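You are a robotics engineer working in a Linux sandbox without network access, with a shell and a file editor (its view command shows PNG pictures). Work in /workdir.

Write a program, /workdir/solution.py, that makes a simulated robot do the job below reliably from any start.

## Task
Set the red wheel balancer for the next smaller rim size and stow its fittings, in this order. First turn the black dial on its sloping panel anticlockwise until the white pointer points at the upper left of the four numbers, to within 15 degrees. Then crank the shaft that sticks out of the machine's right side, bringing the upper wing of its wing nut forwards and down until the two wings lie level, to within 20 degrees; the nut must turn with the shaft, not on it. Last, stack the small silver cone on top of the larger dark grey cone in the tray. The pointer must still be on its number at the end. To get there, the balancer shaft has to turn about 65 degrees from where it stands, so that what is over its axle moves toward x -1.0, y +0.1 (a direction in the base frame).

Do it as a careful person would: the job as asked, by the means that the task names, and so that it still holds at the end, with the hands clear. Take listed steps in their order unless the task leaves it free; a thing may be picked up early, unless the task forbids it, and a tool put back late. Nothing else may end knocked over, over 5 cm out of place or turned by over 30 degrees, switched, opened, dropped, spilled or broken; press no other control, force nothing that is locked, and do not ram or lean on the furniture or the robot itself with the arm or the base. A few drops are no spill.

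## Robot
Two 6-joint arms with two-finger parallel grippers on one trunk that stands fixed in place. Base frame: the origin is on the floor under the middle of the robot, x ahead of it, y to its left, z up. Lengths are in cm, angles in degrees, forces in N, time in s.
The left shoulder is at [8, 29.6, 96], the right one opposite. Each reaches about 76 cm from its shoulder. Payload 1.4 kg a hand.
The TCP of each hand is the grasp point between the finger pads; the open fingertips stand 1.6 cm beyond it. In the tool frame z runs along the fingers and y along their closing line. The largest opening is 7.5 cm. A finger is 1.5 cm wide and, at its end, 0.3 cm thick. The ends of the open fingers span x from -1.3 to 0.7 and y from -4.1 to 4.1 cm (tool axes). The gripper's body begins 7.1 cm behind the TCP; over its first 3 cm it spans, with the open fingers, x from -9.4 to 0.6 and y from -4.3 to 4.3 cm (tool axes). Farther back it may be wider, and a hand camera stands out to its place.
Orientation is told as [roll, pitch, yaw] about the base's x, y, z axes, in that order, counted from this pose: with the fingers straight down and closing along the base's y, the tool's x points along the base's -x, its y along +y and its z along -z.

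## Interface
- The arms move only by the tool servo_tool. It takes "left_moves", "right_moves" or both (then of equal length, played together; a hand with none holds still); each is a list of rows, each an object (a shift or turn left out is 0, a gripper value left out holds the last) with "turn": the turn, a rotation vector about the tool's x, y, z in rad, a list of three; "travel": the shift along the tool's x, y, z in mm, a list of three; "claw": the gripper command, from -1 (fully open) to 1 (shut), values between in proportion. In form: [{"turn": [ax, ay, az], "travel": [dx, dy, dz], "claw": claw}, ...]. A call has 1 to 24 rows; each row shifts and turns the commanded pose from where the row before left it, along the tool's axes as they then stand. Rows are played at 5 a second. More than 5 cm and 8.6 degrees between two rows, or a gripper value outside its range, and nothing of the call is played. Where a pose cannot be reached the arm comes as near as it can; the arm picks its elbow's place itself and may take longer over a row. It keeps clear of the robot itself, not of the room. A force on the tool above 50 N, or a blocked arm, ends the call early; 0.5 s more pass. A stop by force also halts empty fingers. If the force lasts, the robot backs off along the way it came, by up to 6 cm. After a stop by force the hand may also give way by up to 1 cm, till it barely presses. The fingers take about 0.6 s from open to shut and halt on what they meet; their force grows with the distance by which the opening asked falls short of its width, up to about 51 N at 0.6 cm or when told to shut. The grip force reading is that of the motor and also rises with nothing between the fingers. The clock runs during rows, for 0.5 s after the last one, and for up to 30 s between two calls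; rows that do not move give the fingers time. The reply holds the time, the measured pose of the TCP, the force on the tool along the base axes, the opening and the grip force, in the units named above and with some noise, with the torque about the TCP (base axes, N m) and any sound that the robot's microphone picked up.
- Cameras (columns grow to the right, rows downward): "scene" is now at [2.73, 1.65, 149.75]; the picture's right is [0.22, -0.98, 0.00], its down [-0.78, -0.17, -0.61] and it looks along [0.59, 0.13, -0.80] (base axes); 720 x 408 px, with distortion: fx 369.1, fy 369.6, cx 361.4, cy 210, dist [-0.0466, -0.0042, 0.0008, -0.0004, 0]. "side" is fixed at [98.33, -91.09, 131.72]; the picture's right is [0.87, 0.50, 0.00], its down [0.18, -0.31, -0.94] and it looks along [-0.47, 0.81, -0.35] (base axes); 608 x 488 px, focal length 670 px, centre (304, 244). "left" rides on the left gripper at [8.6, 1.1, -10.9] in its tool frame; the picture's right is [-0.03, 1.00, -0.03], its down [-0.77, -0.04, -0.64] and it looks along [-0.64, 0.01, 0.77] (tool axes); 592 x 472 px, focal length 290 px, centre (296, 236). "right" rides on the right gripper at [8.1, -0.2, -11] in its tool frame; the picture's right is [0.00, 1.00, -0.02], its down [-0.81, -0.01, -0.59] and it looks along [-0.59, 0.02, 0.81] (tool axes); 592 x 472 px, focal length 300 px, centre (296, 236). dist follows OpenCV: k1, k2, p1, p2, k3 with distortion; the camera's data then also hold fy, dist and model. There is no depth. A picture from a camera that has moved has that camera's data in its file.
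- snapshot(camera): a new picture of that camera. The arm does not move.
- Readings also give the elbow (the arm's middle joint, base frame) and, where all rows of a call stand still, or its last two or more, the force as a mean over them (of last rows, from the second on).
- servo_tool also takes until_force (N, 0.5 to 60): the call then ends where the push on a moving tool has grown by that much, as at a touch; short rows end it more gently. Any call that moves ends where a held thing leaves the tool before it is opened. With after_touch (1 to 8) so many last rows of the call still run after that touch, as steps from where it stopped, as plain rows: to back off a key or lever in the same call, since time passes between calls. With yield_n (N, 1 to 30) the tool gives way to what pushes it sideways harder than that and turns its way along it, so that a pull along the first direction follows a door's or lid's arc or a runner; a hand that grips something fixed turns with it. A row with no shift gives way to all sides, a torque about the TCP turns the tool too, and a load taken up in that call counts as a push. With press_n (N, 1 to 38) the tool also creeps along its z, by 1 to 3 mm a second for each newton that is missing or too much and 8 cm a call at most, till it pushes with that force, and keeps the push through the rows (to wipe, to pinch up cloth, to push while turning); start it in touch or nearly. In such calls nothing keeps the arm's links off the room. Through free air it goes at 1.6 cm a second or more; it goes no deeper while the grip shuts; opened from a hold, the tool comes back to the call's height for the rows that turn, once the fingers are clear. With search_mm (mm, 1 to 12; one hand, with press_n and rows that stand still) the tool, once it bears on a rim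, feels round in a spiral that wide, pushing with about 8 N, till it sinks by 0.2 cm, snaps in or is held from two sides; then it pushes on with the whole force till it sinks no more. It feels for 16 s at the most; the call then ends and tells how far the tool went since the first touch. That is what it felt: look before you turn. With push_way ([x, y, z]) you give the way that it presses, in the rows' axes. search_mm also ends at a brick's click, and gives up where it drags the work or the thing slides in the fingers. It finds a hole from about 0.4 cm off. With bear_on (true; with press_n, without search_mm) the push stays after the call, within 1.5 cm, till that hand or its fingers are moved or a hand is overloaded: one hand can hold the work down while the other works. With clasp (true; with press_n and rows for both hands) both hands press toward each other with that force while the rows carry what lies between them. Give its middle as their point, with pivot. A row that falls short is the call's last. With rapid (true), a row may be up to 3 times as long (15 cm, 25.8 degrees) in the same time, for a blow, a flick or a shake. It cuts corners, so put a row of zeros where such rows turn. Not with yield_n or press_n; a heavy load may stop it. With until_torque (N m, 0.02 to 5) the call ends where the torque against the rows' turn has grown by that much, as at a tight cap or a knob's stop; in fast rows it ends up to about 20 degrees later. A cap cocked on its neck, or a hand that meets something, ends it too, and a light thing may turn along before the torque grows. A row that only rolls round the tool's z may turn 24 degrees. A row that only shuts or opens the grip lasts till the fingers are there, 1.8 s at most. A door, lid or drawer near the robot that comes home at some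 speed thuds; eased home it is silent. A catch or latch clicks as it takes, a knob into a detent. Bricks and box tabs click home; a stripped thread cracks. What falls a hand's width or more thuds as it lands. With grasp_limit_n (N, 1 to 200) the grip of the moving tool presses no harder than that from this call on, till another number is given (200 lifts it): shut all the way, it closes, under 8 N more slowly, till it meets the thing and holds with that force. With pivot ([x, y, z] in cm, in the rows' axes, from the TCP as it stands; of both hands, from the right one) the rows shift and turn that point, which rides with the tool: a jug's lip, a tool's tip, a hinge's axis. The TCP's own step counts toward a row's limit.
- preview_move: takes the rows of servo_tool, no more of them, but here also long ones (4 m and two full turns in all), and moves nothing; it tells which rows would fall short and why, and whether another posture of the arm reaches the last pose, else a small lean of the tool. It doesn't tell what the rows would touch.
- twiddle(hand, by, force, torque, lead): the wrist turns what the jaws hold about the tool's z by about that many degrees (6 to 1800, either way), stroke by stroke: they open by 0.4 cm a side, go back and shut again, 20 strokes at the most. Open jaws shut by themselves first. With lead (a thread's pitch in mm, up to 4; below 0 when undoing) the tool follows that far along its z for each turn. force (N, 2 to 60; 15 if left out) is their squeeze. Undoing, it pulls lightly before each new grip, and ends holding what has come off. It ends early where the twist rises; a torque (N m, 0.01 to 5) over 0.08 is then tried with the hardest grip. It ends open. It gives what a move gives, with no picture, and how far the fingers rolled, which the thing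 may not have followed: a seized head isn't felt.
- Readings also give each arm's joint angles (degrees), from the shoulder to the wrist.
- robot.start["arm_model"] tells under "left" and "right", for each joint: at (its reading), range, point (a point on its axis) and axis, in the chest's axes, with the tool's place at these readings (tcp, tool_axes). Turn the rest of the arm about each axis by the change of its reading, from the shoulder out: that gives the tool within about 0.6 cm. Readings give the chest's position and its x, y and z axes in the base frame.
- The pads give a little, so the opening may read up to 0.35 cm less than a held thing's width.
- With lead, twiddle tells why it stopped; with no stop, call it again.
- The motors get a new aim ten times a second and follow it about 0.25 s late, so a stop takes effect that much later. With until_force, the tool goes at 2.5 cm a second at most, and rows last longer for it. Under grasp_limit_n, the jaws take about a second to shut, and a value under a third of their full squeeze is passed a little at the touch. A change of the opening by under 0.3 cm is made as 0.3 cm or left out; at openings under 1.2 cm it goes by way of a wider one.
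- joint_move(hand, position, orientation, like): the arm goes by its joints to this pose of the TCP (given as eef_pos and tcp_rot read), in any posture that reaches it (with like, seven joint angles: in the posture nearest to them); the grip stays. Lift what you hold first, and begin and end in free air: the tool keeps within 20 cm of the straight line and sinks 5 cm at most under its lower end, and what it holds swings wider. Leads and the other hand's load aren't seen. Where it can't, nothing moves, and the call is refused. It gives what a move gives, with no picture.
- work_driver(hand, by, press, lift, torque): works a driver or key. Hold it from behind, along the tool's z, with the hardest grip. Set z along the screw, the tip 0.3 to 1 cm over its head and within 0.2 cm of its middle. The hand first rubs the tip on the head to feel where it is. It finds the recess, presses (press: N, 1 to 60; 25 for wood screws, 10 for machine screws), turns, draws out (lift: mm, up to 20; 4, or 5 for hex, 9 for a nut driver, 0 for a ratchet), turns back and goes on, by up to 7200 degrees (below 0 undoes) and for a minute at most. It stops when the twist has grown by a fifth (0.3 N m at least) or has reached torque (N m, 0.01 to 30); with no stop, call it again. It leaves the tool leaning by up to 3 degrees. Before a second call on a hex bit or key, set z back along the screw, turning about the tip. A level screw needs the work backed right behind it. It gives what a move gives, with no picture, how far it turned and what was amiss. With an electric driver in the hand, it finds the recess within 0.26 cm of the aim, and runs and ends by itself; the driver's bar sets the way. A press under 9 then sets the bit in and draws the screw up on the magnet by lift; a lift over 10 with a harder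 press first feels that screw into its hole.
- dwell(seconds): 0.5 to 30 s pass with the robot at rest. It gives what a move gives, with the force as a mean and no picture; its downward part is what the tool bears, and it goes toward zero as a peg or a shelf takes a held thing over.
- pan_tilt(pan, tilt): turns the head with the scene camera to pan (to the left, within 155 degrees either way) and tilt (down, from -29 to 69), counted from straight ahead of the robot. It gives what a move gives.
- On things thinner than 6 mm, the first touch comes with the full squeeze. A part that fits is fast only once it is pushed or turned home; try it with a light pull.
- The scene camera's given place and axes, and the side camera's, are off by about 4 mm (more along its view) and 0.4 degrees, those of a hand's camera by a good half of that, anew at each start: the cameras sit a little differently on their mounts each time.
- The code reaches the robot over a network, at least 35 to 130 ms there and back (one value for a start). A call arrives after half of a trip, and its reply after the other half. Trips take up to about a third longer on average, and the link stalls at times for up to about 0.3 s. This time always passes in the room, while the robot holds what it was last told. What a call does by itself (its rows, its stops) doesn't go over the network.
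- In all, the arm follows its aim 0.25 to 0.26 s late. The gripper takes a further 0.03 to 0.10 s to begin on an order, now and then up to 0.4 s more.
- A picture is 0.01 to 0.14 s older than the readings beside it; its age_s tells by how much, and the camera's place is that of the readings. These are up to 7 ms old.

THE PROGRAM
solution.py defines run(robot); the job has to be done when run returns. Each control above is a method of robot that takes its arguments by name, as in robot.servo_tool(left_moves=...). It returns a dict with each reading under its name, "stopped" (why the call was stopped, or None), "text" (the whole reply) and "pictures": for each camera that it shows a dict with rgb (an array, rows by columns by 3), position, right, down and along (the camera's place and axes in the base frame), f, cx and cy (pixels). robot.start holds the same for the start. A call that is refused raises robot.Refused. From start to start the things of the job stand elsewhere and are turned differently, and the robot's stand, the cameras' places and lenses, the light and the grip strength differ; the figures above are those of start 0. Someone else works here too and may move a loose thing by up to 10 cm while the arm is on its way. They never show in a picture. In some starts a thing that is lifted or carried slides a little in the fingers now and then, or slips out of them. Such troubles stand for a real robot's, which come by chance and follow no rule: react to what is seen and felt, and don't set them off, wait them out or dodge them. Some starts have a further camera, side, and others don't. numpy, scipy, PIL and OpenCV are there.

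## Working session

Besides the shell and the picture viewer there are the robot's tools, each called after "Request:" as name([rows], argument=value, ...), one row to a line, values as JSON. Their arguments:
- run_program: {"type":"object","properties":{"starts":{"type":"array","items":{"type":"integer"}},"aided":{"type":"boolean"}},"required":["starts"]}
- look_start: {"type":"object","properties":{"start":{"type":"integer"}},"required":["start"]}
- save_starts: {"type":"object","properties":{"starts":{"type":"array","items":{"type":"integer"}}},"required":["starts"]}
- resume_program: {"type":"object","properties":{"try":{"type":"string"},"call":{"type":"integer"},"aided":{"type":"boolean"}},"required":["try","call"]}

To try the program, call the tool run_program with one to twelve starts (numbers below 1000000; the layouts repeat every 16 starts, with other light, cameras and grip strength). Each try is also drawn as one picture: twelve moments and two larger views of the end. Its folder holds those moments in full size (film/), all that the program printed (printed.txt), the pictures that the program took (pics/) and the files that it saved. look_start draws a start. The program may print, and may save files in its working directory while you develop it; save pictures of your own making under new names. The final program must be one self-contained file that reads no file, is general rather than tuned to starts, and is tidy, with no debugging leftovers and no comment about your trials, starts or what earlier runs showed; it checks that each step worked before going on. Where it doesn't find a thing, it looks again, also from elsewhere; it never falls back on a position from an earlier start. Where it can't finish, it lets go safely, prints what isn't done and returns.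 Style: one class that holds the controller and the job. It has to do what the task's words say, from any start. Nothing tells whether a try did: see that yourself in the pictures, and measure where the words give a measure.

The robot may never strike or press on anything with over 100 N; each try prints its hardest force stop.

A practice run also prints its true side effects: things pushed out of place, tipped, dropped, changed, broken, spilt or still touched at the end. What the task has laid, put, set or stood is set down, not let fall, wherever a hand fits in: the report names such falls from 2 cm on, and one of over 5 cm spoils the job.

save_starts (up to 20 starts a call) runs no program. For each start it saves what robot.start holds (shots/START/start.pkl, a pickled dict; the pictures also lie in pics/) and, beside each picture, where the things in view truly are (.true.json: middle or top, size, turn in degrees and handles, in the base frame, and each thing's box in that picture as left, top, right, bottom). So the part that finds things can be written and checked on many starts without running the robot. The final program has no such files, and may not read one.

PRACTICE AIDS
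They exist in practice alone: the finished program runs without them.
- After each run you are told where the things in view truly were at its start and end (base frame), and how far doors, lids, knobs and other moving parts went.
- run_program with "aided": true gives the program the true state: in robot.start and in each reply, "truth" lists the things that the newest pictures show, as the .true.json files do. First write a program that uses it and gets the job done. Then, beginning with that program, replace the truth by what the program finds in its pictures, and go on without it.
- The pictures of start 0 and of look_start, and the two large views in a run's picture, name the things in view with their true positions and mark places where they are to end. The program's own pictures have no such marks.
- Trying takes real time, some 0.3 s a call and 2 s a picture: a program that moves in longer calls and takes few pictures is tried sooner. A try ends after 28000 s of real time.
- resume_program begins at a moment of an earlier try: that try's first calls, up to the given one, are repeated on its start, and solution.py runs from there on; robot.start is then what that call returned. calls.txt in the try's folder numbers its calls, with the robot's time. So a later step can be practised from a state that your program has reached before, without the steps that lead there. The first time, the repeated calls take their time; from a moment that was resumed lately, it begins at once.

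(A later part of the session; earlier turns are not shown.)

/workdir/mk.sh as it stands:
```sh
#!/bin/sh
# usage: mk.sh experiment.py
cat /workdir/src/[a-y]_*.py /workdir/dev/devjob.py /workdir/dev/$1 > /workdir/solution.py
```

```bash
cd /workdir && cat src/c_dial.py src/d_crank.py
```

```text
    def find_balancer(self):
        """Find the balancer with the head camera, looking about if need be."""
        for pan, tilt in ((0, 50), (-30, 50), (30, 50), (0, 40), (0, 62)):
            view = self.head_view(pan, tilt)
            guesses = [np.array([*.97 * spin(yaw * UP) @ [*dial, DIAL_HEIGHT], yaw, 97])
                       for yaw in (25, 5, -15, -40, -65) for dial in ((78, 5), (80, 25), (62, 48))]
            fits = [fit for fit in (fit_balancer(view, x, (8, 10, .7, 9, 5), self.rng) for x in guesses) if fit]
            if not fits:
                continue
            x = max(fits, key=lambda fit: fit.matched).x
            middle = x[:3] + spin(x[3] * UP) @ [-22, -6, 0]
            view = self.head_view(np.degrees(np.arctan2(middle[1], middle[0])), 53)
            fit = fit_balancer(view, x, (1, 1, 1, 1, 1), self.rng)
            if fit and fit.matched > 150 and fit.share > .42:
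                self.origin, self.heading, self.scale = fit.x[:3], spin(fit.x[3] * UP), fit.x[4] / 100
                return
        raise RuntimeError("the balancer was not found")

    def head_view(self, pan, tilt):
        self.readings = self.robot.pan_tilt(pan=float(pan), tilt=float(tilt))
        return make_view(self.robot.snapshot(camera="scene")["pictures"]["scene"])

    # The dial. It may stand at the very end of the arm's reach, so the fingers
    # pinch it aslant where they must, and the wrist rolls in short strokes.

    def knob_pose(self, axes, back):
        """Pose that takes the knob with these tool axes (machine frame), or stands `back` from there."""
        rising = axes[..., 1] * np.where(axes[..., 1] @ PANEL_OUT < 0, -1, 1)[..., None]
        over = unit(rising - dot(rising, PANEL_OUT)[..., None] * PANEL_OUT)
        tips = .55 * PANEL_OUT + 1.8 * (rising - over)
        return self.to_base(tips - (FINGERTIP + back) / self.scale * axes[..., 2]), self.heading @ axes

    def knob_posture(self, hand, axes, roll, back=0, rise=0):
        """Posture for that pose, rolled anticlockwise and raised."""
        tcp, axes = self.knob_pose(axes @ spin(-roll * UP), back)
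        return self.solve(hand, tcp + rise * UP, axes)

    def plan_dial(self, hand):
        """The best way for this hand to turn the knob: tool axes (machine frame), half stroke and merit."""
        def plan(x):
            return SimpleNamespace(hand=hand, axes=tool_axes(x[..., :3], x[..., 3:6]), stroke=x[..., 6].clip(12, 23))

        def merit(x):
            axes, stroke = plan(x).axes, plan(x).stroke
            ends = [axes @ spin(side * stroke[:, None] * UP) for side in (-1, 1)]
            q = np.array([self.knob_posture(hand, end, 0, back) for back in (0, 3) for end in ends])
            room = self.clearance(hand, q, 5, (WING_SWEEP, TRAY_LOAD), skip=6).min(0)
            soft_room = self.clearance(hand, q, 5, (DUSTER,), skip=6).min(0)
            short = np.max([norm(self.true_pose(hand, at)[0] - self.knob_pose(end, 0)[0]) for at, end in zip(q, ends)], 0)
            askew, tilt, _ = (PANEL_OUT @ axes).T
            self.note = (room[0], soft_room[0], stroke[0], np.degrees(np.arcsin(askew[0])), np.degrees(np.arcsin(tilt[0])), q[1, 0])  # DEV
            return (3 * np.minimum(room, 1.2) + .8 * np.minimum(soft_room, 2) + np.minimum(slack(q).min(0), 8) / 4
                    + np.minimum(q[..., 2].min(0), 45) / 25 + stroke / 10 - 5 * short - 6 * tilt ** 2 - 30 * askew ** 2)

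        fingers = unit(-self.to_machine(MOUNT[hand])) - .3 * UP
        x, value = optimise(merit, [*fingers, *LEFT, 15], [.3] * 3 + [9] * 3 + [5], self.rng)
        return SimpleNamespace(**vars(plan(x)), merit=value)

    def read_pointer(self, plan):
        """The pointer's angle, from the first place before the dial where it shows."""
        for back, rise in ((4, 2), (6, 5), (10, 9)):
            self.go(plan.hand, self.knob_posture(plan.hand, plan.axes, 0, back, rise))
            view = self.look(plan.hand)
            angle = pointer_angle(view) if view.located else None
            if angle is not None:
                return angle
        raise RuntimeError("the dial's pointer cannot be seen")

    def stroke_dial(self, plan, roll):
        """Pinch the knob, roll the hand anticlockwise from -roll to roll, and let go."""
        hand, axes = plan.hand, plan.axes
        self.grip(hand, self.scale * np.interp(abs(axes[:, 1] @ PANEL_OUT), (.15, .55), (5.8, 4.8)))
        self.creep(hand, [self.knob_posture(hand, axes, -roll, back, rise) for back, rise in ((4, 1), (3.2, .3), (2.4, 0))])
        self.look(hand)
        self.creep(hand, [self.knob_posture(hand, axes, -roll, back) for back in (1.7, 1.1, .5, 0)], until_force=35)
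        self.log('  in', self.state(hand, self.knob_posture(hand, axes, -roll)))  # DEV
        self.grip(hand, 0, 12)
        path = [self.knob_posture(hand, axes, angle) for angle in np.linspace(-roll, roll, 2 + int(abs(roll) / 4))]
        for leg in zip(path, path[1:]):
            if self.width(hand) > 1:
                self.play(hand, leg)
        self.log('  rolled', self.state(hand, self.knob_posture(hand, axes, roll)))  # DEV
        self.grip(hand, max(self.width(hand) + .8, 4.2))
        self.shift(hand, -3.5 * self.true_pose(hand)[1][:, 2] + .7 * UP, step=1.5)

    def set_dial(self):
        plan = max((self.plan_dial(hand) for hand in HANDS), key=lambda option: option.merit)
        hand = plan.hand
        self.grip(hand, 5)
        self.travel(hand, self.knob_posture(hand, plan.axes, 0, 7, 7))
        self.look(hand)
        plan = self.plan_dial(hand)
        self.log('plan', hand, np.array(self.note[:5]), self.note[5])  # DEV
        self.travel(hand, self.knob_posture(hand, plan.axes, 0, 5, 4))
        self.look(hand)
        for strokes in itertools.count():
            missing = UPPER_LEFT - self.read_pointer(plan)
            self.log('missing', missing, round(self.T['rim size dial']['now'] - 80) if self.T else '')  # DEV
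            if abs(missing) <= (6 if strokes < 8 else 10):
                break
            if strokes == 14:
                raise RuntimeError("the pointer does not come to its number")
            self.stroke_dial(plan, np.clip(.5 * missing, -plan.stroke, plan.stroke))
        self.go(hand, self.knob_posture(hand, plan.axes, 0, 8, 8))
        self.travel(hand, PARK[hand])

    # The shaft. It turns lightly, so the right hand's shut fingers push the wing
    # round; a grip would not fit between the nut and the robot's beam.

    def wing_axes(self, plan, angle):
        return spin(plan.rate * (angle - LEVEL)) @ plan.axes

    def wing_posture(self, plan, angle, back=0):
        """Posture that touches the wing at this angle, or stands `back` from there."""
        axes = self.heading @ self.wing_axes(plan, angle)
        return self.solve("right", self.to_base(wing_point(angle, plan.radius)) - axes @ (WING_AT_HAND + back * UP), axes)

    def plan_crank(self):
        """Where to push the wing, the tool axes (machine frame) when it lies level, and how they turn on the way."""
        def plan(x):
            return SimpleNamespace(axes=tool_axes(x[..., :3], x[..., 3:6]), rate=x[..., 6:9], radius=x[..., 9].clip(7, 9.5))

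        def merit(x):
            plans, room, spare, awkward = plan(x), np.inf, np.inf, 0
            for angle, back in (WING_AT_REST, 6), (WING_AT_REST - 10, 0), (55, 0), (LEVEL, 0), (LEVEL, 6):
                q = self.wing_posture(plans, angle, back)
                side, _, fingers = np.moveaxis(self.wing_axes(plans, angle), -1, 0)
                rod = unit(wing_point(angle, plans.radius + 1) - wing_point(angle, plans.radius - 1))
                room = np.minimum(room, self.clearance("right", q, 0, wings(angle)[2:] + [TRAY_LOAD, DUSTER], skip=4))
                spare = np.minimum(spare, slack(q))
                # The fingers should lie across the wing and push end on, with the camera facing the machine.
                awkward += (1.2 * dot(side, rod) ** 2 - unit(fingers - .3 * side) @ swing(-AHEAD, -UP, angle)
                            - np.minimum(unit(fingers - .7 * side) @ LEFT, .4))
            self.note = (room[0], spare[0], awkward[0])  # DEV
            return np.minimum(room, 2.5) + np.minimum(room, 4) + np.minimum(spare, 10) / 3 + plans.radius / 4 - awkward

        return plan(optimise(merit, [*-UP, *LEFT, *-.2 * LEFT, 8.5], [.5] * 3 + [9] * 3 + [.25] * 3 + [2], self.rng)[0])

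    def read_wing(self, plan, guess):
        """The upper wing's angle, from the first place over it where it shows."""
        for back in (10, 14, 7):
            self.go("right", self.wing_posture(plan, np.clip(guess, 35, 75), back), step=1.5)
            view = self.look("right")
            self.keep(view, 'wing')  # DEV
            angle = wing_angle(view, guess, self.rng)
            self.log('wing', angle, self.T and (self.T['balancer shaft']['now'], self.T['balancer wing nut']['now']))  # DEV
            if angle is not None:
                return angle
        raise RuntimeError("the wing nut cannot be seen")

    def push_wing(self, plan, angle, aim):
        """Push the wing from one angle to the other, or till it resists, and back off. Returns how far the hand got."""
        self.creep("right", [self.wing_posture(plan, angle - 10, back) for back in (5, 3, 1.5)])
        self.look("right")
        for angle in np.linspace(angle - 10, aim, 3 + int((aim - angle) / 4)):
            free = self.go("right", self.wing_posture(plan, angle), step=.5, until_force=14)
            self.log('  push', round(angle), self.T and self.T['balancer shaft']['now'], self.state('right', self.wing_posture(plan, angle)))  # DEV
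            if not free or norm(self.readings["right_ft_force"]) > 16:
                break
        self.shift("right", -3 * self.true_pose("right")[1][:, 2], step=1)
        return angle

    def crank_shaft(self):
        self.grip("right", 0, 10)
        self.travel("right", self.wing_posture(self.plan_crank(), 40, 13))
        self.look("right")
        plan = self.plan_crank()
        self.log('plan', np.array(self.note), plan.radius)  # DEV
        self.travel("right", self.wing_posture(plan, 40, 12))
        angle, aim, stalls = self.read_wing(plan, WING_AT_REST), LEVEL - 3, 0
        while angle < LEVEL - 10 and stalls < 2:
            before, reached = angle, self.push_wing(plan, angle, aim)
            angle = self.read_wing(plan, reached)
            stalls += angle < before + 4
            if reached == aim:
                aim += 6
        self.travel("right", PARK["right"])
        if abs(angle - LEVEL) > 18:
            raise RuntimeError(f"the wings stay {abs(angle - LEVEL):.0f} degrees from level and are not forced")
```

```bash
cd /workdir && cat src/e_cone.py dev/devjob.py dev/x1.py dev/x2.py dev/x3.py dev/off.py
```

```text
    # The cones. The small one's flank slopes too much to be held, so the
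    # fingertips go down to the tray and take its low, straight foot.

    def cone_pose(self, plan, foot, rise=0):
        """TCP and tool axes that hold the small cone with its foot `rise` over the given place (machine frame)."""
        axes = self.heading @ plan.axes
        return self.to_base(foot) + rise * UP - apply(axes, plan.foot), axes

    def cone_posture(self, plan, foot, rise=0):
        return self.solve(plan.hand, *self.cone_pose(plan, foot, rise))

    def plan_stack(self, hand, small, large, beyond=0):
        """The best tool axes for this hand to move the small cone, and where its foot then is in the hand."""
        def plan(x):
            closing = swing(AHEAD, LEFT, x[..., 0])
            ahead = np.cross(closing, UP)
            axes = tool_axes(swing(-UP, ahead, x[..., 1]), closing)
            lowest = .6 * np.abs(axes[..., 2:, 0]) * -UP
            return SimpleNamespace(hand=hand, axes=axes, foot=FINGERTIP * UP + apply(axes.swapaxes(-1, -2), beyond * ahead + lowest))

        def merit(x):
            q = np.array([self.cone_posture(plan(x), foot, rise) for foot, rise in ((small, 0), (small, 8), (large, 4), (large, 9))])
            others = [DUSTER, KNOB, solid(drum(LARGE.profile) + large)]
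            room = self.clearance(hand, q, OPEN, others, skip=4).min(0)
            self.note = (room[0], slack(q).min(0)[0], *x[0], q[0, 0], q[3, 0])  # DEV
            return np.minimum(room, 1.5) + np.minimum(slack(q).min(0), 18) / 4 - ((x[..., 1] - 14) / 14) ** 2 - ((x[..., 0] - 90) / 50) ** 2

        x, value = optimise(merit, [90, 20], [40, 10], self.rng)
        return SimpleNamespace(**vars(plan(x)), merit=value)

import pickle, time as _time
np.set_printoptions(precision=1,suppress=True,linewidth=250)
class Spy:
    def __init__(s,r,j): s.r=r; s.j=j
    def __getattr__(s,n): return getattr(s.r,n)
    def snapshot(s,**k):
        r=s.r.snapshot(**k); s.j.upd(r); return r
class DevJob(BalancerJob):
    def __init__(s,robot):
        robot=Spy(robot,s)
        s.T={}; s.logf=open('log.txt','a'); s.upd(robot.start); super().__init__(robot)
    def upd(s,r):
        for t in r.get('truth') or []:
            n=t['name']
            if n=='centring cone': n='big' if t['size'][0]>7.8 else 'small'
            s.T[n]=t
    def log(s,*a): print(f"{s.readings['time']:6.1f}",*a,file=s.logf,flush=True)
    def servo(s,hand,rows,**o):
        ok=super().servo(hand,rows,**o); r=s.readings; s.upd(r)
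        if not ok: s.log('STOP',r['stopped'])
        for l in r['text'].split('\n'):
            if any(w in l for w in('sound','short','heard','reach')): s.log('  >>',l[:200])
        return ok
    def look(s,hand):
        before=s.true_pose(hand)[0]; v=super().look(hand); f=s.fit
        s.log('look',hand,v.located,f and (round(f.matched),round(float(f.share),2)),'err',f and f.x,'moved',s.true_pose(hand)[0]-before); return v
    def state(s,h,q=None):
        r=s.readings
        return f"F {np.array(r[h+'_ft_force'])@s.heading} w {r[h+'_gripper_width']} q {s.posture(h).round()}"+(f" lag {(s.read_pose(h)[0]-chain(h,q)[0])@s.heading}" if q is not None else '')
    def truth(s,cam):
        s.upd(s.robot.snapshot(camera=cam)); return s.T
    def keep(s,v,tag):
        s.nk=getattr(s,'nk',0)+1; d=dict(vars(v)); d['image']=((v.image/16)**2-6).round().astype(np.uint8); d.pop('robot',None)
        if 'in_hand' in d: d['in_hand']=(v.in_hand.eye,v.in_hand.axes); d['handc']=[h.corners for h in v.robot]
        pickle.dump(dict(view=d,T=s.T,mach=(s.origin,s.heading,s.scale),tag=tag),open(f'v{s.nk:03d}_{tag}.pkl','wb')); return v
def run(robot):
    j=DevJob(robot); j.clear_the_view(); j.find_balancer(); j.set_dial()
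def run(robot):
    j=DevJob(robot); j.clear_the_view(); j.find_balancer(); j.crank_shaft()
def run(robot):
    j=DevJob(robot); j.clear_the_view(); j.find_balancer(); rng=j.rng
    def tr(tag,q=None):
        T=j.truth(h); j.log(tag,T['small']['centre'],T['small']['tilt'],j.state(h,q))
    def head(tag):
        v=make_view(j.robot.snapshot(camera='scene')['pictures']['scene']); v.robot=[]; return j.keep(placed(v,j.to_machine(v.eye),j.heading.T@v.axes),tag)
    v=head('head'); S,B=[find_cone(v,c,np.array([-32,3,TRAY_FLOOR]),20,rng).foot for c in (SMALL,LARGE)]
    p=max((j.plan_stack(h,S,B) for h in HANDS),key=lambda p:p.merit); h=p.hand; Q=lambda f,z:j.cone_posture(p,f,z)
    j.grip(h,7.5); j.travel(h,Q(S,13)); j.keep(j.look(h),'high')
    for beyond in (0,1,1.7):
        p=j.plan_stack(h,S,B,beyond)
        j.creep(h,[Q(S,z) for z in (8,6,5)]); r=find_cone(j.keep(j.look(h),'over'),SMALL,S,4,rng); S=r.foot; j.log('===',beyond,S,r.size*7.2*j.scale,r.merit)
        j.creep(h,[Q(S,z) for z in (4,3.2,2.6)]); r=find_cone(j.keep(j.glance(h),'near'),SMALL,S,1,rng); S=r.foot; j.log(S,r.size*7.2*j.scale,r.merit)
        for z in (2,1.4,.8,.3,-.2,-.4):
            j.go(h,Q(S,z),step=.5)
            if z<1: tr(z,Q(S,0))
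            if j.readings[h+'_ft_force'][2]>12: break
        j.keep(j.glance(h),'in'); j.grip(h,0,40); tr('grip',Q(S,0))
        j.creep(h,[Q(S,z) for z in (1,2,2.5)],step=.5); j.keep(j.glance(h),'up'); tr('up',Q(S,0)); j.readings=robot.dwell(seconds=10); tr('up10',Q(S,0))
        j.creep(h,[Q(S,z) for z in (1.2,.6,.2)],step=.5); j.grip(h,7.5); tr('open',Q(S,0)); j.creep(h,[Q(S,z) for z in (1.5,3)],step=.5); tr('out',Q(S,0))
import sys,glob,json,time,pickle; sys.path.insert(0,'/workdir/dev')
from summ import truth
from lib import machine_from_truth
from mont import mont
exec(''.join(open(f).read() for f in sorted(glob.glob('/workdir/src/[a-y]_*.py'))))
np.set_printoptions(precision=1,suppress=True,linewidth=200)
def lv(png):
    d=json.load(open(png[:-4]+'.json')); d['rgb']=cv2.imread(png)[...,::-1].copy(); return make_view(d)
def job(st):
    j=BalancerJob.__new__(BalancerJob); j.rng=np.random.default_rng(0); j.origin,j.heading,j.scale=machine_from_truth(truth(st%16)); j.faults={h:FAULT_MEAN for h in HANDS}; return j
def toimg(v): return ((((v.image/16)**2-6).clip(0,255)/255)**.7*255).astype(np.uint8)[...,::-1].copy()
def lk(f):
    d=pickle.load(open(f,'rb')); v=SimpleNamespace(**d['view']); v.image=16*np.sqrt(v.image.astype(np.float32)+6)
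    v.robot=[solid(c) for c in getattr(v,'handc',[])]; return v,d
def dots(im,px,col=(0,255,0)):
    for p in px.reshape(-1,2):
        if np.abs(p).max()<5000: cv2.circle(im,(int(round(p[0]*4)),int(round(p[1]*4))),3,col,-1,cv2.LINE_AA,2)
    return im
import re
def cone_truth(f,d):
    j=job(int(re.search(r'start(\d+)',f)[1])); T=d['T']
    return {n:(j.to_machine(np.array([*T[n]['centre'][:2],T[n]['centre'][2]-T[n]['size'][2]/2])),T[n]['size'][0]/j.scale/2/c.profile[0][1],T[n]['tilt']) for n,c in (('small',SMALL),('big',LARGE))}
```

```bash
cd /workdir && ./mk.sh x3.py && python -c "import ast;ast.parse(open('solution.py').read())" && ls runs | tail -5
```

```text
018_start16
018_start18
018_start25
018_start27
018_start30
```

Request:
run_program(starts=[14,2,5,3,0], aided=true)

```text
start 14: the program ran to its end; ended at 147 s after 120 calls; force stops 0; side effects: none; picture: runs/019_start14/film.png
truly, at the start (base frame, cm): rim size dial middle [68.1, -37.3, 95.9], turned to 160.0 degrees (shut 0.0, open 240.0); balancer shaft middle [22.9, -42.1, 72.5], turned to 25.0 degrees (shut 0.0, open 360.0); centring cone middle [49.9, -6.1, 89.8], turned -138.0 degrees; centring cone middle [41.5, -19.6, 90.2], turned 119.0 degrees; wheel weight middle [34.4, -7.4, 88.4], turned 74.0 degrees; wheel weight middle [55.9, 12.7, 88.4], turned -122.0 degrees; wheel weight middle [44.1, 4.7, 88.4], turned -118.0 degrees; wheel weight middle [67.2, 23.4, 88.4], turned -140.0 degrees; crumpled duster middle [57.1, -19.3, 91.0], its own corners [[57.5, -4.0, 88.1], [42.3, -22.6, 88.0], [56.9, -34.0, 88.1], [71.3, -15.3, 88.1]], 51% lying open; balancer wing nut middle [14.9, -49.3, 72.5], turned to 0.0 degrees (shut 0.0, open 180.0); spanner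 middle [65.4, 11.3, 88.3], turned -136.0 degrees; balancer start button middle [58.9, -43.8, 94.1], slid to -0.0 (shut 0.0, open 0.6); balancer calibrate button middle [62.5, -47.7, 98.9], slid to -0.0 (shut 0.0, open 0.6)
truly, at the end (base frame, cm): rim size dial middle [68.1, -37.3, 95.9], turned to 160.0 degrees (shut 0.0, open 240.0); balancer shaft middle [22.9, -42.1, 72.5], turned to 25.0 degrees (shut 0.0, open 360.0); centring cone middle [52.9, -6.0, 89.8], turned -137.0 degrees; centring cone middle [41.5, -19.6, 90.2], turned 119.0 degrees; wheel weight middle [44.1, 4.7, 88.4], turned -118.0 degrees; wheel weight middle [34.4, -7.4, 88.4], turned 74.0 degrees; crumpled duster middle [57.4, -19.3, 91.0], its own corners [[59.8, -4.6, 88.2], [42.3, -22.6, 88.0], [57.1, -34.0, 88.1], [71.4, -15.4, 88.1]], 51% lying open; wheel weight middle [55.9, 12.7, 88.4], turned -122.0 degrees; spanner middle [65.4, 11.3, 88.3], turned -136.0 degrees; weights bag middle [75.6, -4.3, 89.4]; wheel weight middle [67.2, 23.4, 88.4], turned -140.0 degrees; balancer start button middle [58.9, -43.8, 94.1], slid to -0.0 (shut 0.0, open 0.6); balancer calibrate button middle [62.5, -47.7, 98.9], slid to -0.0 (shut 0.0, open 0.6)
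truly, parts that move: rim size dial turns from 0 (shut) to 240 (open) degrees: 160 at the start, 160 to 160 on the way, 160 at the end; balancer shaft turns from 0 (shut) to 360 (open) degrees: 25 at the start, 25 to 25 on the way, 25 at the end; balancer wing nut turns from 0 (shut) to 180 (open) degrees: 0 at the start, 0 to 0 on the way, 0 at the end; balancer start button slides from 0 (shut) to 6 (open) mm: -0 at the start, -0 to -0 on the way, -0 at the end; balancer calibrate button slides from 0 (shut) to 6 (open) mm: -0 at the start, -0 to -0 on the way, -0 at the end

start 2: the program ran to its end; ended at 138 s after 120 calls; force stops 0; side effects: the hand isn't clear of cone; picture: runs/019_start2/film.png
truly, at the start (base frame, cm): rim size dial middle [80.8, 31.4, 97.8], turned to 160.0 degrees (shut 0.0, open 240.0); balancer shaft middle [55.1, -6.0, 74.4], turned to 25.0 degrees (shut 0.0, open 360.0); centring cone middle [45.4, 37.9, 91.6], turned -88.0 degrees; centring cone middle [47.9, 26.1, 91.9], turned 13.0 degrees; wheel weight middle [34.9, 40.4, 90.3], turned -72.0 degrees; wheel weight middle [35.6, 54.3, 90.2], turned -83.0 degrees; balancer wing nut middle [55.4, -16.8, 74.4], turned to 0.0 degrees (shut 0.0, open 180.0); spanner middle [42.3, 60.8, 90.2], turned -86.0 degrees; wheel weight middle [35.6, 25.7, 90.3], turned -54.0 degrees; wheel weight middle [33.5, 69.4, 90.3], turned -93.0 degrees; crumpled duster middle [60.1, 34.9, 93.1], its own corners [[48.5, 44.9, 90.0], [52.8, 21.8, 90.0], [70.7, 25.0, 89.9], [66.2, 47.9, 89.9]], 49% lying open; weights bag middle [60.6, 58.6, 91.2]
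truly, at the end (base frame, cm): rim size dial middle [80.8, 31.4, 97.8], turned to 160.0 degrees (shut 0.0, open 240.0); balancer shaft middle [55.1, -6.0, 74.4], turned to 25.0 degrees (shut 0.0, open 360.0); centring cone middle [45.6, 37.9, 91.6], turned -88.0 degrees; centring cone middle [47.9, 26.1, 91.9], turned 13.0 degrees; wheel weight middle [34.9, 40.4, 90.3], turned -72.0 degrees; wheel weight middle [35.6, 25.7, 90.3], turned -54.0 degrees; crumpled duster middle [60.1, 34.9, 93.1], its own corners [[48.6, 44.9, 90.0], [52.8, 21.9, 90.0], [71.0, 25.2, 89.9], [66.1, 47.9, 89.9]], 49% lying open; wheel weight middle [35.6, 54.3, 90.2], turned -83.0 degrees; spanner middle [42.3, 60.8, 90.2], turned -86.0 degrees; weights bag middle [60.6, 58.6, 91.2]; balancer start button middle [79.8, 20.2, 96.0], slid to -0.0 (shut 0.0, open 0.6)
truly, parts that move: rim size dial turns from 0 (shut) to 240 (open) degrees: 160 at the start, 160 to 160 on the way, 160 at the end; balancer shaft turns from 0 (shut) to 360 (open) degrees: 25 at the start, 25 to 25 on the way, 25 at the end; balancer wing nut turns from 0 (shut) to 180 (open) degrees: 0 at the start, 0 to 0 on the way, 0 at the end; balancer start button slides from 0 (shut) to 6 (open) mm: -0 at the start, -0 to -0 on the way, -0 at the end; balancer calibrate button slides from 0 (shut) to 6 (open) mm: -0 at the start, -0 to -0 on the way, -0 at the end

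start 5: the program ran to its end; ended at 142 s after 120 calls; force stops 0; side effects: the hand isn't clear of cone; picture: runs/019_start5/film.png
truly, at the start (base frame, cm): rim size dial middle [79.6, 4.9, 93.4], turned to 160.0 degrees (shut 0.0, open 240.0); balancer shaft middle [51.9, -29.5, 70.7], turned to 25.0 degrees (shut 0.0, open 360.0); centring cone middle [45.6, 13.7, 87.5], turned -93.0 degrees; centring cone middle [48.9, 2.6, 87.8], turned -28.0 degrees; spanner middle [44.5, 36.3, 86.1], turned -99.0 degrees; weights bag middle [62.0, 32.7, 87.0]; wheel weight middle [35.9, 32.1, 86.2], turned -88.0 degrees; wheel weight middle [35.5, 17.4, 86.1], turned -70.0 degrees; wheel weight middle [35.9, 45.8, 86.1], turned 85.0 degrees; crumpled duster middle [59.9, 9.9, 88.7], its own corners [[49.0, 20.2, 85.9], [52.5, -2.8, 85.9], [70.6, 0.7, 87.3], [66.8, 22.5, 85.8]], 51% lying open; balancer wing nut middle [51.4, -40.0, 70.7], turned to 0.0 degrees (shut 0.0, open 180.0); wheel weight middle [34.8, 2.2, 86.1], turned 123.0 degrees
truly, at the end (base frame, cm): rim size dial middle [79.6, 4.9, 93.4], turned to 160.0 degrees (shut 0.0, open 240.0); balancer shaft middle [51.9, -29.5, 70.7], turned to 25.0 degrees (shut 0.0, open 360.0); centring cone middle [45.9, 13.6, 87.5], turned -93.0 degrees; centring cone middle [48.9, 2.6, 87.8], turned -28.0 degrees; wheel weight middle [35.5, 17.4, 86.1], turned -70.0 degrees; wheel weight middle [34.8, 2.2, 86.1], turned 123.0 degrees; crumpled duster middle [60.0, 10.0, 88.8], its own corners [[49.0, 20.6, 86.0], [52.5, -2.8, 85.9], [71.3, 0.8, 87.0], [66.8, 22.7, 85.8]], 52% lying open; wheel weight middle [35.9, 32.1, 86.2], turned -88.0 degrees; spanner middle [44.5, 36.3, 86.1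], turned -99.0 degrees; weights bag middle [62.0, 32.7, 87.0]; wheel weight middle [35.9, 45.8, 86.1], turned 85.0 degrees; balancer start button middle [77.8, -5.9, 91.7], slid to -0.0 (shut 0.0, open 0.6); balancer calibrate button middle [82.9, -6.2, 96.3], slid to -0.0 (shut 0.0, open 0.6)
truly, parts that move: rim size dial turns from 0 (shut) to 240 (open) degrees: 160 at the start, 160 to 160 on the way, 160 at the end; balancer shaft turns from 0 (shut) to 360 (open) degrees: 25 at the start, 25 to 25 on the way, 25 at the end; balancer wing nut turns from 0 (shut) to 180 (open) degrees: 0 at the start, 0 to 0 on the way, 0 at the end; balancer start button slides from 0 (shut) to 6 (open) mm: -0 at the start, -0 to -0 on the way, -0 at the end; balancer calibrate button slides from 0 (shut) to 6 (open) mm: -0 at the start, -0 to -0 on the way, -0 at the end

start 3: the program ran to its end; ended at 141 s after 120 calls; force stops 0; side effects: the hand isn't clear of cone; picture: runs/019_start3/film.png
truly, at the start (base frame, cm): rim size dial middle [75.0, -11.6, 95.2], turned to 160.0 degrees (shut 0.0, open 240.0); balancer shaft middle [31.7, -22.1, 72.3], turned to 25.0 degrees (shut 0.0, open 360.0); centring cone middle [53.3, 16.3, 89.2], turned -130.0 degrees; centring cone middle [45.3, 5.3, 89.4], turned 126.0 degrees; wheel weight middle [45.9, 24.8, 87.8], turned -105.0 degrees; wheel weight middle [38.0, 13.5, 87.9], turned -106.0 degrees; balancer wing nut middle [24.9, -30.2, 72.3], turned to 0.0 degrees (shut 0.0, open 180.0); wheel weight middle [56.7, 36.0, 87.8], turned -124.0 degrees; balancer start button middle [66.9, -19.1, 93.4], slid to -0.0 (shut 0.0, open 0.6); balancer calibrate button middle [70.9, -22.5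, 98.1], slid to -0.0 (shut 0.0, open 0.6); spanner middle [65.8, 35.5, 87.8], turned -130.0 degrees; wheel weight middle [65.6, 46.5, 88.0], turned -134.0 degrees; crumpled duster middle [62.2, 4.7, 90.5], its own corners [[59.7, 19.8, 87.5], [48.6, -0.1, 87.6], [65.4, -9.0, 89.0], [75.4, 10.6, 87.5]], 53% lying open
truly, at the end (base frame, cm): rim size dial middle [75.0, -11.6, 95.2], turned to 160.0 degrees (shut 0.0, open 240.0); balancer shaft middle [31.7, -22.1, 72.3], turned to 25.0 degrees (shut 0.0, open 360.0); centring cone middle [53.7, 16.5, 89.2], turned -131.0 degrees; centring cone middle [45.3, 5.3, 89.4], turned 126.0 degrees; wheel weight middle [45.9, 24.8, 87.8], turned -105.0 degrees; wheel weight middle [38.0, 13.5, 87.9], turned -106.0 degrees; crumpled duster middle [62.2, 4.7, 90.5], its own corners [[59.6, 19.8, 87.6], [48.6, 0.0, 87.6], [65.4, -9.0, 89.0], [75.4, 10.6, 87.5]], 53% lying open; wheel weight middle [56.7, 36.0, 87.8], turned -124.0 degrees; spanner middle [65.8, 35.5, 87.8], turned -130.0 degrees; weights bag middle [78.2, 21.5, 88.9]; wheel weight middle [65.6, 46.5, 88.0], turned -134.0 degrees; balancer start button middle [66.9, -19.1, 93.4], slid to -0.0 (shut 0.0, open 0.6); balancer wing nut middle [24.9, -30.2, 72.3], turned to 0.0 degrees (shut 0.0, open 180.0)
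truly, parts that move: rim size dial turns from 0 (shut) to 240 (open) degrees: 160 at the start, 160 to 160 on the way, 160 at the end; balancer shaft turns from 0 (shut) to 360 (open) degrees: 25 at the start, 25 to 25 on the way, 25 at the end; balancer wing nut turns from 0 (shut) to 180 (open) degrees: 0 at the start, 0 to 0 on the way, 0 at the end; balancer start button slides from 0 (shut) to 6 (open) mm: -0 at the start, -0 to -0 on the way, -0 at the end; balancer calibrate button slides from 0 (shut) to 6 (open) mm: -0 at the start, -0 to -0 on the way, -0 at the end

start 0: the program ran to its end; ended at 149 s after 120 calls; force stops 0; side effects: the hand isn't clear of cone; picture: runs/019_start0/film.png
truly, at the start (base frame, cm): rim size dial middle [70.3, 19.2, 86.3], turned to 160.0 degrees (shut 0.0, open 240.0); balancer shaft middle [44.6, -12.2, 65.4], turned to 25.0 degrees (shut 0.0, open 360.0); centring cone middle [39.2, 27.6, 80.8], turned -93.0 degrees; centring cone middle [38.4, 12.7, 81.0], turned 82.0 degrees; wheel weight middle [30.3, 30.3, 79.6], turned 104.0 degrees; wheel weight middle [30.2, 17.1, 79.6], turned -62.0 degrees; crumpled duster middle [52.1, 24.0, 82.0], its own corners [[42.3, 33.5, 79.3], [44.5, 13.3, 79.3], [61.9, 15.4, 80.6], [58.8, 35.6, 79.3]], 53% lying open; wheel weight middle [30.6, 44.3, 79.6], turned -83.0 degrees; spanner middle [38.0, 48.2, 79.5], turned -94.0 degrees; weights bag middle [54.4, 44.9, 80.4]; wheel weight middle [30.6, 57.4, 79.6], turned -95.0 degrees; balancer wing nut middle [44.1, -21.8, 65.4], turned to -0.0 degrees (shut 0.0, open 180.0); balancer start button middle [68.6, 9.3, 84.7], slid to -0.0 (shut 0.0, open 0.6)
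truly, at the end (base frame, cm): rim size dial middle [70.3, 19.2, 86.3], turned to 160.0 degrees (shut 0.0, open 240.0); balancer shaft middle [44.6, -12.2, 65.4], turned to 25.0 degrees (shut 0.0, open 360.0); centring cone middle [38.8, 27.3, 80.8], turned -92.0 degrees; centring cone middle [38.4, 12.7, 81.0], turned 82.0 degrees; wheel weight middle [30.3, 30.3, 79.6], turned 104.0 degrees; wheel weight middle [30.2, 17.1, 79.6], turned -62.0 degrees; crumpled duster middle [52.2, 24.0, 81.9], its own corners [[42.3, 33.5, 79.3], [44.5, 13.4, 79.3], [61.9, 15.4, 80.6], [58.7, 35.6, 79.3]], 51% lying open; wheel weight middle [30.6, 44.3, 79.6], turned -83.0 degrees; spanner middle [38.0, 48.2, 79.5], turned -94.0 degrees; weights bag middle [54.4, 44.9, 80.4]; wheel weight middle [30.6, 57.4, 79.6], turned -95.0 degrees; balancer start button middle [68.6, 9.3, 84.7], slid to -0.0 (shut 0.0, open 0.6); balancer calibrate button middle [73.3, 9.0, 89.0], slid to -0.0 (shut 0.0, open 0.6)
truly, parts that move: rim size dial turns from 0 (shut) to 240 (open) degrees: 160 at the start, 160 to 160 on the way, 160 at the end; balancer shaft turns from 0 (shut) to 360 (open) degrees: 25 at the start, 25 to 25 on the way, 25 at the end; balancer wing nut turns from 0 (shut) to 180 (open) degrees: -0 at the start, -0 to -0 on the way, -0 at the end; balancer start button slides from 0 (shut) to 6 (open) mm: -0 at the start, -0 to -0 on the way, -0 at the end; balancer calibrate button slides from 0 (shut) to 6 (open) mm: -0 at the start, -0 to -0 on the way, -0 at the end
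```

```bash
cd /workdir && for s in 14 2; do echo "#### $s"; cut -c1-170 runs/019_start$s/log.txt | sed 's/q \[[^]]*\]//' | grep -v look; done
```

```text
#### 14
  32.3 === 0 [-34.7   6.9  -6.7] 7.2492914608763925 0.7902684807777405
  35.5 [-34.8   6.7  -6.7] 7.187085723450897 0.7936655879020691
  38.5 0.8 [49.9, -6.1, 89.8] 0 F [1.6 6.9 0.6] w 7.5  lag [-0.1  0.1  1. ]
  39.7 0.3 [49.9, -6.1, 89.8] 0 F [0.3 2.1 1.2] w 7.5  lag [-0.1  0.   0.5]
  40.9 -0.2 [49.9, -6.1, 89.8] 0 F [1.  3.6 2. ] w 7.5  lag [-0.   0.2  0.3]
  42.2 -0.4 [49.9, -6.1, 89.8] 0 F [-0.1  1.1  1.6] w 7.5  lag [-0.   0.1 -0.2]
  43.6 grip [49.9, -6.2, 89.8] 0 F [-0.2 -7.1  0.9] w 7.3  lag [-0.   0.1 -0.2]
  48.1 up [49.6, -6.4, 91.1] 2 F [ 0.6  7.3 -4. ] w 7.3  lag [-0.1 -0.2  1.3]
  58.8 up10 [49.6, -6.4, 91.1] 2 F [ 0.8  2.9 -5.1] w 7.3  lag [-0.1 -0.3  1.3]
  63.3 open [49.8, -6.3, 89.8] 0 F [ 0.8  3.2 -2. ] w 7.5  lag [0.2 0.6 0.8]
  65.6 out [49.8, -6.3, 89.8] 0 F [-1.  -3.5  0. ] w 7.5  lag [ 0.1 -0.   3.6]
  69.4 === 1 [-34.8   6.7  -6.7] 7.300255994077271 0.7319201231002808
  72.5 [-34.9   6.6  -6.7] 7.107937245590868 0.7960519790649414
  75.8 0.8 [49.8, -6.3, 89.8] 0 F [1.3 1.8 1.5] w 7.5  lag [-0.  -0.1  0.7]
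  77.0 0.3 [49.8, -6.3, 89.8] 0 F [ 1.  -1.2  0.9] w 7.5  lag [-0.  -0.   0.6]
  78.2 -0.2 [49.8, -6.3, 89.8] 0 F [-0.6 -0.1  0.5] w 7.5  lag [0.  0.1 0. ]
  79.2 -0.4 [49.8, -6.3, 89.8] 0 F [ 0.7 -0.9  1.9] w 7.5  lag [ 0.   0.  -0.5]
  82.3 STOP stopped in row 3 (right hand): the held thing left the tool; the commanded pose is now the measured one
  82.3 grip [51.5, -6.1, 89.8] 0 F [ 0.7  1.2 -0.2] w 0.0  lag [-0.6 -0.3 -0.6]
  86.6 up [51.5, -6.1, 89.8] 0 F [-0.4 -0.3 -1.9] w 0.0  lag [ 0.2 -0.1  2.4]
  97.4 up10 [51.5, -6.1, 89.8] 0 F [ 0.1  0.9 -1.8] w 0.0  lag [ 0.2 -0.1  2.4]
 103.1 open [51.5, -6.1, 89.8] 0 F [-0.3 -0.2  1.1] w 7.5  lag [-0.  -0.3  0.2]
 106.0 out [51.5, -6.1, 89.8] 0 F [-1.7 -5.9 -1.5] w 7.5  lag [0.  0.  3.3]
 110.1 === 1.7 [-33.9   8.1  -6.7] 7.251074730738516 0.7659497857093811
 113.1 [-33.8   7.8  -6.7] 7.22252337552409 0.7820732593536377
 116.5 0.8 [51.5, -6.1, 89.8] 0 F [1.1 5.6 1.1] w 7.5  lag [-0.  -0.   0.9]
 117.7 0.3 [51.5, -6.1, 89.8] 0 F [-1.3 -3.5 -0.3] w 7.5  lag [-0.1 -0.1  0.9]
 119.1 -0.2 [51.5, -6.1, 89.8] 0 F [-1.3  0.1  1.2] w 7.5  lag [0.  0.3 0.4]
 120.3 -0.4 [51.5, -6.1, 89.8] 0 F [-0.8 -3.3  2.4] w 7.5  lag [ 0.1  0.1 -0.6]
 123.3 STOP stopped in row 3 (right hand): the held thing left the tool; the commanded pose is now the measured one
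 123.3 grip [52.9, -6.0, 89.8] 0 F [-0.1 -0.6 -0.2] w 2.45  lag [-0.4 -0.2 -0.5]
 127.6 up [52.9, -6.0, 89.8] 0 F [-0.7 -0.6 -2.1] w 0.0  lag [ 0.1 -0.1  2.4]
 138.3 up10 [52.9, -6.0, 89.8] 0 F [-1.  -0.6 -2.4] w 0.0  lag [ 0.1 -0.1  2.4]
 143.7 open [52.9, -6.0, 89.8] 0 F [0.2 0.2 0.5] w 7.5  lag [-0.   0.1  0.9]
 146.8 out [52.9, -6.0, 89.8] 0 F [-0.6  2.7  0.7] w 7.5  lag [0.  0.1 3. ]
#### 2
  28.7 === 0 [-34.7   7.3  -6.7] 7.572144368597313 0.8492642641067505
  31.7 [-34.7   7.2  -6.7] 7.544782053148005 0.8231971263885498
  35.0 0.8 [45.4, 37.9, 91.6] 0 F [ 0.8 -0.2  1.4] w 7.49  lag [0.1 0.  0.8]
  36.2 0.3 [45.4, 37.9, 91.6] 0 F [0.6 1.3 1.3] w 7.49  lag [ 0.1 -0.   0.4]
  37.5 -0.2 [45.4, 37.9, 91.6] 0 F [ 3.1 -0.4  6. ] w 7.49  lag [0.1 0.  0.4]
  38.8 -0.4 [45.4, 37.9, 91.6] 0 F [0.7 1.3 9.2] w 7.49  lag [ 0.1 -0.   0.3]
  40.3 grip [45.4, 37.9, 91.6] 0 F [ 0.9 -0.6  8.8] w 7.41  lag [0.1 0.  0.3]
  44.6 up [45.0, 37.7, 92.7] 3 F [ 0.6  0.2 -3.9] w 7.41  lag [-0.4 -0.1  1.5]
  55.3 up10 [45.0, 37.7, 92.7] 3 F [-3.6 -0.4 -5.1] w 7.41  lag [-0.4 -0.1  1.5]
  59.5 open [45.4, 37.9, 91.6] 0 F [ 3.6  0.6 -0.6] w 7.49  lag [0.3 0.1 0.8]
  62.1 out [45.4, 37.9, 91.6] 0 F [-3.6 -0.7 -2.9] w 7.49  lag [0.  0.1 3.2]
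  65.9 === 1 [-34.8   7.4  -6.7] 7.589411114653013 0.8390724658966064
  69.1 [-34.7   7.3  -6.7] 7.5842055343465535 0.8110796809196472
  72.5 0.8 [45.4, 37.9, 91.6] 0 F [-0.3  0.1  2.1] w 7.49  lag [0.  0.1 1.1]
  73.7 0.3 [45.4, 37.9, 91.6] 0 F [-0.4 -0.2  4. ] w 7.49  lag [-0.  -0.1  0.4]
  74.9 -0.2 [45.4, 37.9, 91.6] 0 F [1.1 1.1 8.4] w 7.49  lag [0.  0.  0.4]
  76.1 -0.4 [45.4, 37.9, 91.6] 0 F [ 2.2  0.6 11. ] w 7.49  lag [-0.  -0.   0.3]
  77.5 grip [45.4, 37.9, 91.6] 0 F [ 0.2 -0.9 10. ] w 7.45  lag [-0.   0.   0.3]
  81.8 up [44.8, 37.6, 92.1] 3 F [-0.1 -0.2 -5.5] w 7.45  lag [-0.6 -0.2  1. ]
  92.5 up10 [44.8, 37.6, 92.1] 3 F [-0.5 -0.6 -5. ] w 7.45  lag [-0.6 -0.2  1. ]
  97.0 open [45.4, 37.8, 91.6] 0 F [ 0.   0.1 -2. ] w 7.49  lag [0.1 0.1 0.6]
  99.6 out [45.4, 37.9, 91.6] 0 F [-1.8 -0.4 -1.9] w 7.49  lag [0.  0.  3.3]
 103.4 === 1.7 [-34.7   7.4  -6.7] 7.520095402524052 0.83167564868927
 106.4 [-34.6   7.4  -6.7] 7.55698570305818 0.8231326937675476
 109.9 0.8 [45.4, 37.9, 91.6] 0 F [0.  0.7 2.7] w 7.49  lag [0.  0.  0.8]
 111.1 0.3 [45.4, 37.9, 91.6] 0 F [ 1.1 -0.5  2.6] w 7.49  lag [0.  0.  0.4]
 112.3 -0.2 [45.4, 37.9, 91.6] 0 F [3.1 1.1 7.2] w 7.49  lag [0.  0.  0.4]
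 113.5 -0.4 [45.4, 37.9, 91.6] 0 F [ 1.5 -0.5 10.1] w 7.49  lag [0.  0.1 0.3]
 115.2 grip [45.4, 38.0, 91.7] 0 F [0.6 1.2 9.1] w 7.11  lag [0.  0.  0.3]
 119.7 up [44.8, 37.8, 92.2] 3 F [-0.6 -1.  -6.3] w 7.11  lag [-0.6 -0.1  1.1]
 130.4 up10 [44.8, 37.8, 92.2] 3 F [-0.1 -1.1 -5.4] w 7.11  lag [-0.6 -0.1  1.1]
 134.9 open [45.6, 37.9, 91.6] 0 F [ 1.8  0.7 -0.7] w 7.49  lag [0.5 0.1 1. ]
 137.6 out [45.6, 37.9, 91.6] 0 F [-0.4 -0.4 -1.4] w 7.49  lag [0.  0.  3.1]
```

```bash
cd /workdir && for s in 5 3 0; do echo "#### $s"; cut -c1-170 runs/019_start$s/log.txt | sed 's/q \[[^]]*\]//' | grep -v look | grep -v -e ' 0.8 \[' -e ' 0.3 \[' -e ' out ' -e ' up \['; done; python - <<'E'
import pickle,glob
for s in (14,2,5,3,0):
    f=sorted(glob.glob(f'/workdir/runs/019_start{s}/v*.pkl'))[0]
    d=pickle.load(open(f,'rb')); print(s,d['T']['small']['size'],d['T']['big']['size'],round(d['mach'][2],3))
E
```

```text
#### 5
  30.9 === 0 [-35.    6.5  -6.7] 7.5893683493528625 0.8510370254516602
  34.1 [-34.9   6.2  -6.7] 7.5996502436743905 0.8329931497573853
  39.9 -0.2 [45.6, 13.7, 87.5] 0 F [ 1.8 -0.3  6.1] w 7.51  lag [ 0.1 -0.   0.3]
  41.2 -0.4 [45.6, 13.7, 87.5] 0 F [-0.6  0.5  7.2] w 7.51  lag [ 0.1 -0.1  0.2]
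  42.7 grip [45.6, 13.6, 87.5] 0 F [ 1.  -0.6  7.4] w 7.25  lag [ 0.1 -0.1  0.2]
  58.0 up10 [44.8, 14.0, 88.4] 3 F [ 1.9 -0.2 -4.6] w 7.25  lag [-0.7  0.3  1.3]
  62.7 open [45.9, 13.6, 87.5] 0 F [ 1.   0.1 -1.2] w 7.51  lag [ 0.4 -0.2  0.8]
  69.4 === 1 [-34.8   6.2  -6.7] 7.520222733753709 0.8024615049362183
  72.5 [-34.7   6.3  -6.7] 7.563616284043059 0.8172680735588074
  78.4 -0.2 [45.9, 13.6, 87.5] 0 F [-0.1  0.2  4.9] w 7.47  lag [-0.   0.   0.2]
  79.7 -0.4 [45.9, 13.6, 87.5] 0 F [-0.5 -1.1  9.5] w 7.47  lag [-0.   0.   0.2]
  81.2 grip [45.9, 13.6, 87.5] 0 F [ 0.6 -0.5  9.3] w 7.22  lag [-0.   0.   0.2]
  96.4 up10 [45.5, 13.8, 88.4] 3 F [-1.6  0.  -6.2] w 7.22  lag [-0.4  0.2  1.3]
 101.0 open [46.0, 13.6, 87.5] 0 F [ 2.6 -1.7 -1.2] w 7.51  lag [ 0.7 -0.2  0.9]
 107.6 === 1.7 [-34.7   6.2  -6.7] 7.551316270056122 0.8245909214019775
 110.8 [-34.5   6.3  -6.7] 7.555611756696848 0.7802028059959412
 116.8 -0.2 [46.0, 13.6, 87.5] 0 F [-2.9  0.9  3.6] w 7.51  lag [ 0.1 -0.   0.2]
 118.1 -0.4 [46.0, 13.6, 87.5] 0 F [ 2.4 -2.   8.5] w 7.51  lag [0.1 0.  0.2]
 119.6 grip [46.0, 13.5, 87.5] 0 F [-2.  -0.5  7.1] w 7.18  lag [ 0.1 -0.   0.2]
 134.8 up10 [45.1, 13.8, 88.3] 2 F [ 0.7  0.  -5.2] w 7.18  lag [-0.7  0.3  1.3]
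 139.4 open [45.9, 13.6, 87.5] 0 F [ 3.7 -1.8 -0.9] w 7.51  lag [ 0.6 -0.2  1.1]
#### 3
  29.9 === 0 [-35.3   7.2  -6.7] 7.004617972491181 0.8125619888305664
  33.1 [-35.3   7.   -6.7] 6.948160603668075 0.7746355533599854
  39.4 -0.2 [53.3, 16.3, 89.2] 0 F [5.3 3.6 2.5] w 7.5  lag [ 0.1 -0.2 -0.3]
  40.4 -0.4 [53.3, 16.3, 89.2] 0 F [-4.8 -2.2  0. ] w 7.5  lag [ 0.  -0.1 -0.4]
  41.9 grip [53.2, 16.2, 89.2] 0 F [-2.  -1.2  1.6] w 7.13  lag [ 0.  -0.1 -0.4]
  57.1 up10 [53.3, 16.3, 91.1] 1 F [ 6.5  2.9 -2.5] w 7.12  lag [-0.   0.1  1.7]
  61.7 open [53.2, 16.3, 89.2] 0 F [ 1.8  1.6 -2.8] w 7.5  lag [0.  0.1 0.2]
  68.1 === 1 [-35.3   7.1  -6.7] 6.986982312675215 0.8131741285324097
  71.1 [-35.4   7.1  -6.7] 6.964565356302388 0.7911962866783142
  76.9 -0.2 [53.2, 16.3, 89.2] 0 F [-2.3 -1.   0.3] w 7.5  lag [0.  0.1 0.1]
  78.2 -0.4 [53.2, 16.3, 89.2] 0 F [0.4 0.1 1.2] w 7.5  lag [ 0.  -0.  -0.3]
  79.6 grip [53.3, 16.3, 89.2] 0 F [ 1.3 -0.   2.6] w 6.96  lag [ 0.1 -0.  -0.3]
  95.1 up10 [52.8, 16.6, 90.9] 1 F [ 1.4  0.4 -4.7] w 6.96  lag [-0.4 -0.1  1.7]
 100.2 open [53.5, 16.4, 89.2] 0 F [-0.4  0.7 -1.6] w 7.5  lag [0.3 0.2 0.7]
 106.6 === 1.7 [-35.2   7.4  -6.7] 6.98943145997314 0.8294530510902405
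 109.6 [-35.3   7.5  -6.7] 6.959422503703444 0.794607937335968
 115.5 -0.2 [53.5, 16.4, 89.2] 0 F [0.5 0.3 0.1] w 7.5  lag [0. 0. 0.]
 116.6 -0.4 [53.5, 16.4, 89.2] 0 F [0.1 0.2 0.3] w 7.5  lag [ 0.   0.1 -0.1]
 118.2 grip [53.5, 16.4, 89.2] 0 F [-0.1 -0.2 -0.3] w 6.49  lag [-0.   0.  -0.2]
 133.5 up10 [53.4, 16.6, 90.8] 2 F [ 0.4 -0.7 -5. ] w 6.49  lag [-0.2 -0.1  1.6]
 138.2 open [53.7, 16.5, 89.2] 0 F [ 1.6  1.7 -2.3] w 7.49  lag [0.6 0.2 0.9]
#### 0
  31.1 === 0 [-35.5   7.2  -6.7] 6.482760399723501 0.7693833112716675
  34.4 [-35.5   7.1  -6.7] 6.468736973692184 0.7904651165008545
  40.5 -0.2 [39.2, 27.6, 80.8] 0 F [-1.2  0.2  2. ] w 7.48  lag [ 0.2 -0.  -0.2]
  41.6 -0.4 [39.2, 27.6, 80.8] 0 F [2.3 0.1 3.4] w 7.5  lag [ 0.2 -0.  -0.2]
  43.2 grip [39.2, 27.4, 80.8] 0 F [ 1.1 -0.4  3.3] w 6.58  lag [ 0.2 -0.  -0.2]
  58.9 up10 [38.7, 27.5, 83.2] 1 F [-0.   0.1 -5.3] w 6.58  lag [-0.2  0.   2.4]
  64.4 open [39.1, 27.4, 80.8] 0 F [-0.9 -0.3  0.4] w 7.5  lag [ 0.2 -0.   0.3]
  71.5 === 1 [-35.5   7.   -6.7] 6.512336023988396 0.7658644318580627
  74.9 [-35.7   7.   -6.7] 6.392654921993969 0.7232120633125305
  81.0 -0.2 [39.1, 27.4, 80.8] 0 F [-0.2 -0.1  2. ] w 7.5  lag [ 0.1  0.  -0.2]
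  82.1 -0.4 [39.1, 27.4, 80.8] 0 F [-1.   1.3  1.6] w 7.5  lag [ 0.1  0.  -0.2]
  83.9 grip [39.1, 27.4, 80.8] 0 F [-1.8  1.6  4.6] w 6.45  lag [ 0.1 -0.  -0.2]
  99.4 up10 [38.7, 27.5, 83.5] 1 F [ 0.3  0.6 -5.5] w 6.43  lag [-0.2  0.1  2.6]
 104.9 open [38.9, 27.4, 80.8] 0 F [ 0.6 -0.2 -0.8] w 7.5  lag [ 0.1 -0.   0.2]
 112.0 === 1.7 [-35.8   6.9  -6.7] 6.4814866104113165 0.7862197160720825
 115.3 [-35.9   6.9  -6.7] 6.469250216157975 0.757358968257904
 121.5 -0.2 [38.9, 27.4, 80.8] 0 F [ 0.9 -0.2  3.5] w 7.48  lag [ 0.1  0.  -0.2]
 122.5 -0.4 [38.9, 27.4, 80.8] 0 F [ 2.  -0.1  4.7] w 7.48  lag [ 0.1 -0.  -0.2]
 124.6 grip [39.0, 27.3, 80.8] 0 F [1.5 0.8 4.8] w 6.03  lag [ 0.1 -0.1 -0.2]
 140.3 up10 [38.5, 27.4, 83.3] 0 F [ 1.1  0.1 -5.8] w 6.01  lag [-0.3  0.   2.4]
 145.8 open [38.8, 27.3, 80.8] 0 F [ 0.8 -0.3  0. ] w 7.5  lag [ 0.2 -0.   0.2]
14 [7.6, 7.6, 3.7] [9.3, 9.3, 4.2] 1.025
2 [7.5, 7.5, 3.6] [9.1, 9.1, 4.2] 1.038
5 [7.5, 7.5, 3.6] [9.1, 9.1, 4.1] 0.996
3 [7.3, 7.3, 3.5] [8.9, 8.9, 4.0] 1.009
0 [6.6, 6.6, 3.2] [8.1, 8.1, 3.7] 0.922
```

```bash
cd /workdir && ls runs/019_start14/*.pkl | head -8; cat dev/t21.py; python dev/t21.py 3 0.75 runs/019_start14/v00[3-6]*.pkl runs/019_start2/v00[56]*.pkl
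```

```text
runs/019_start14/v001_head.pkl
runs/019_start14/v002_high.pkl
runs/019_start14/v003_over.pkl
runs/019_start14/v004_near.pkl
runs/019_start14/v005_in.pkl
runs/019_start14/v006_up.pkl
runs/019_start14/v007_over.pkl
runs/019_start14/v008_near.pkl
from off import *
ims=[]
for f in sys.argv[3:]:
    v,d=lk(f); im=toimg(v)
    if im.shape[1]>600:
        c=project(v,np.array([-33,0,-5.])).astype(int); im=cv2.resize(im[max(c[1]-59,0):c[1]+59,c[0]-74:c[0]+74],None,fx=4,fy=4,interpolation=cv2.INTER_CUBIC)
    ims.append(im)
cv2.imwrite('/workdir/view/m1.png',mont(ims,int(sys.argv[1]),float(sys.argv[2]),[f[9:-4] for f in sys.argv[3:]]))
```

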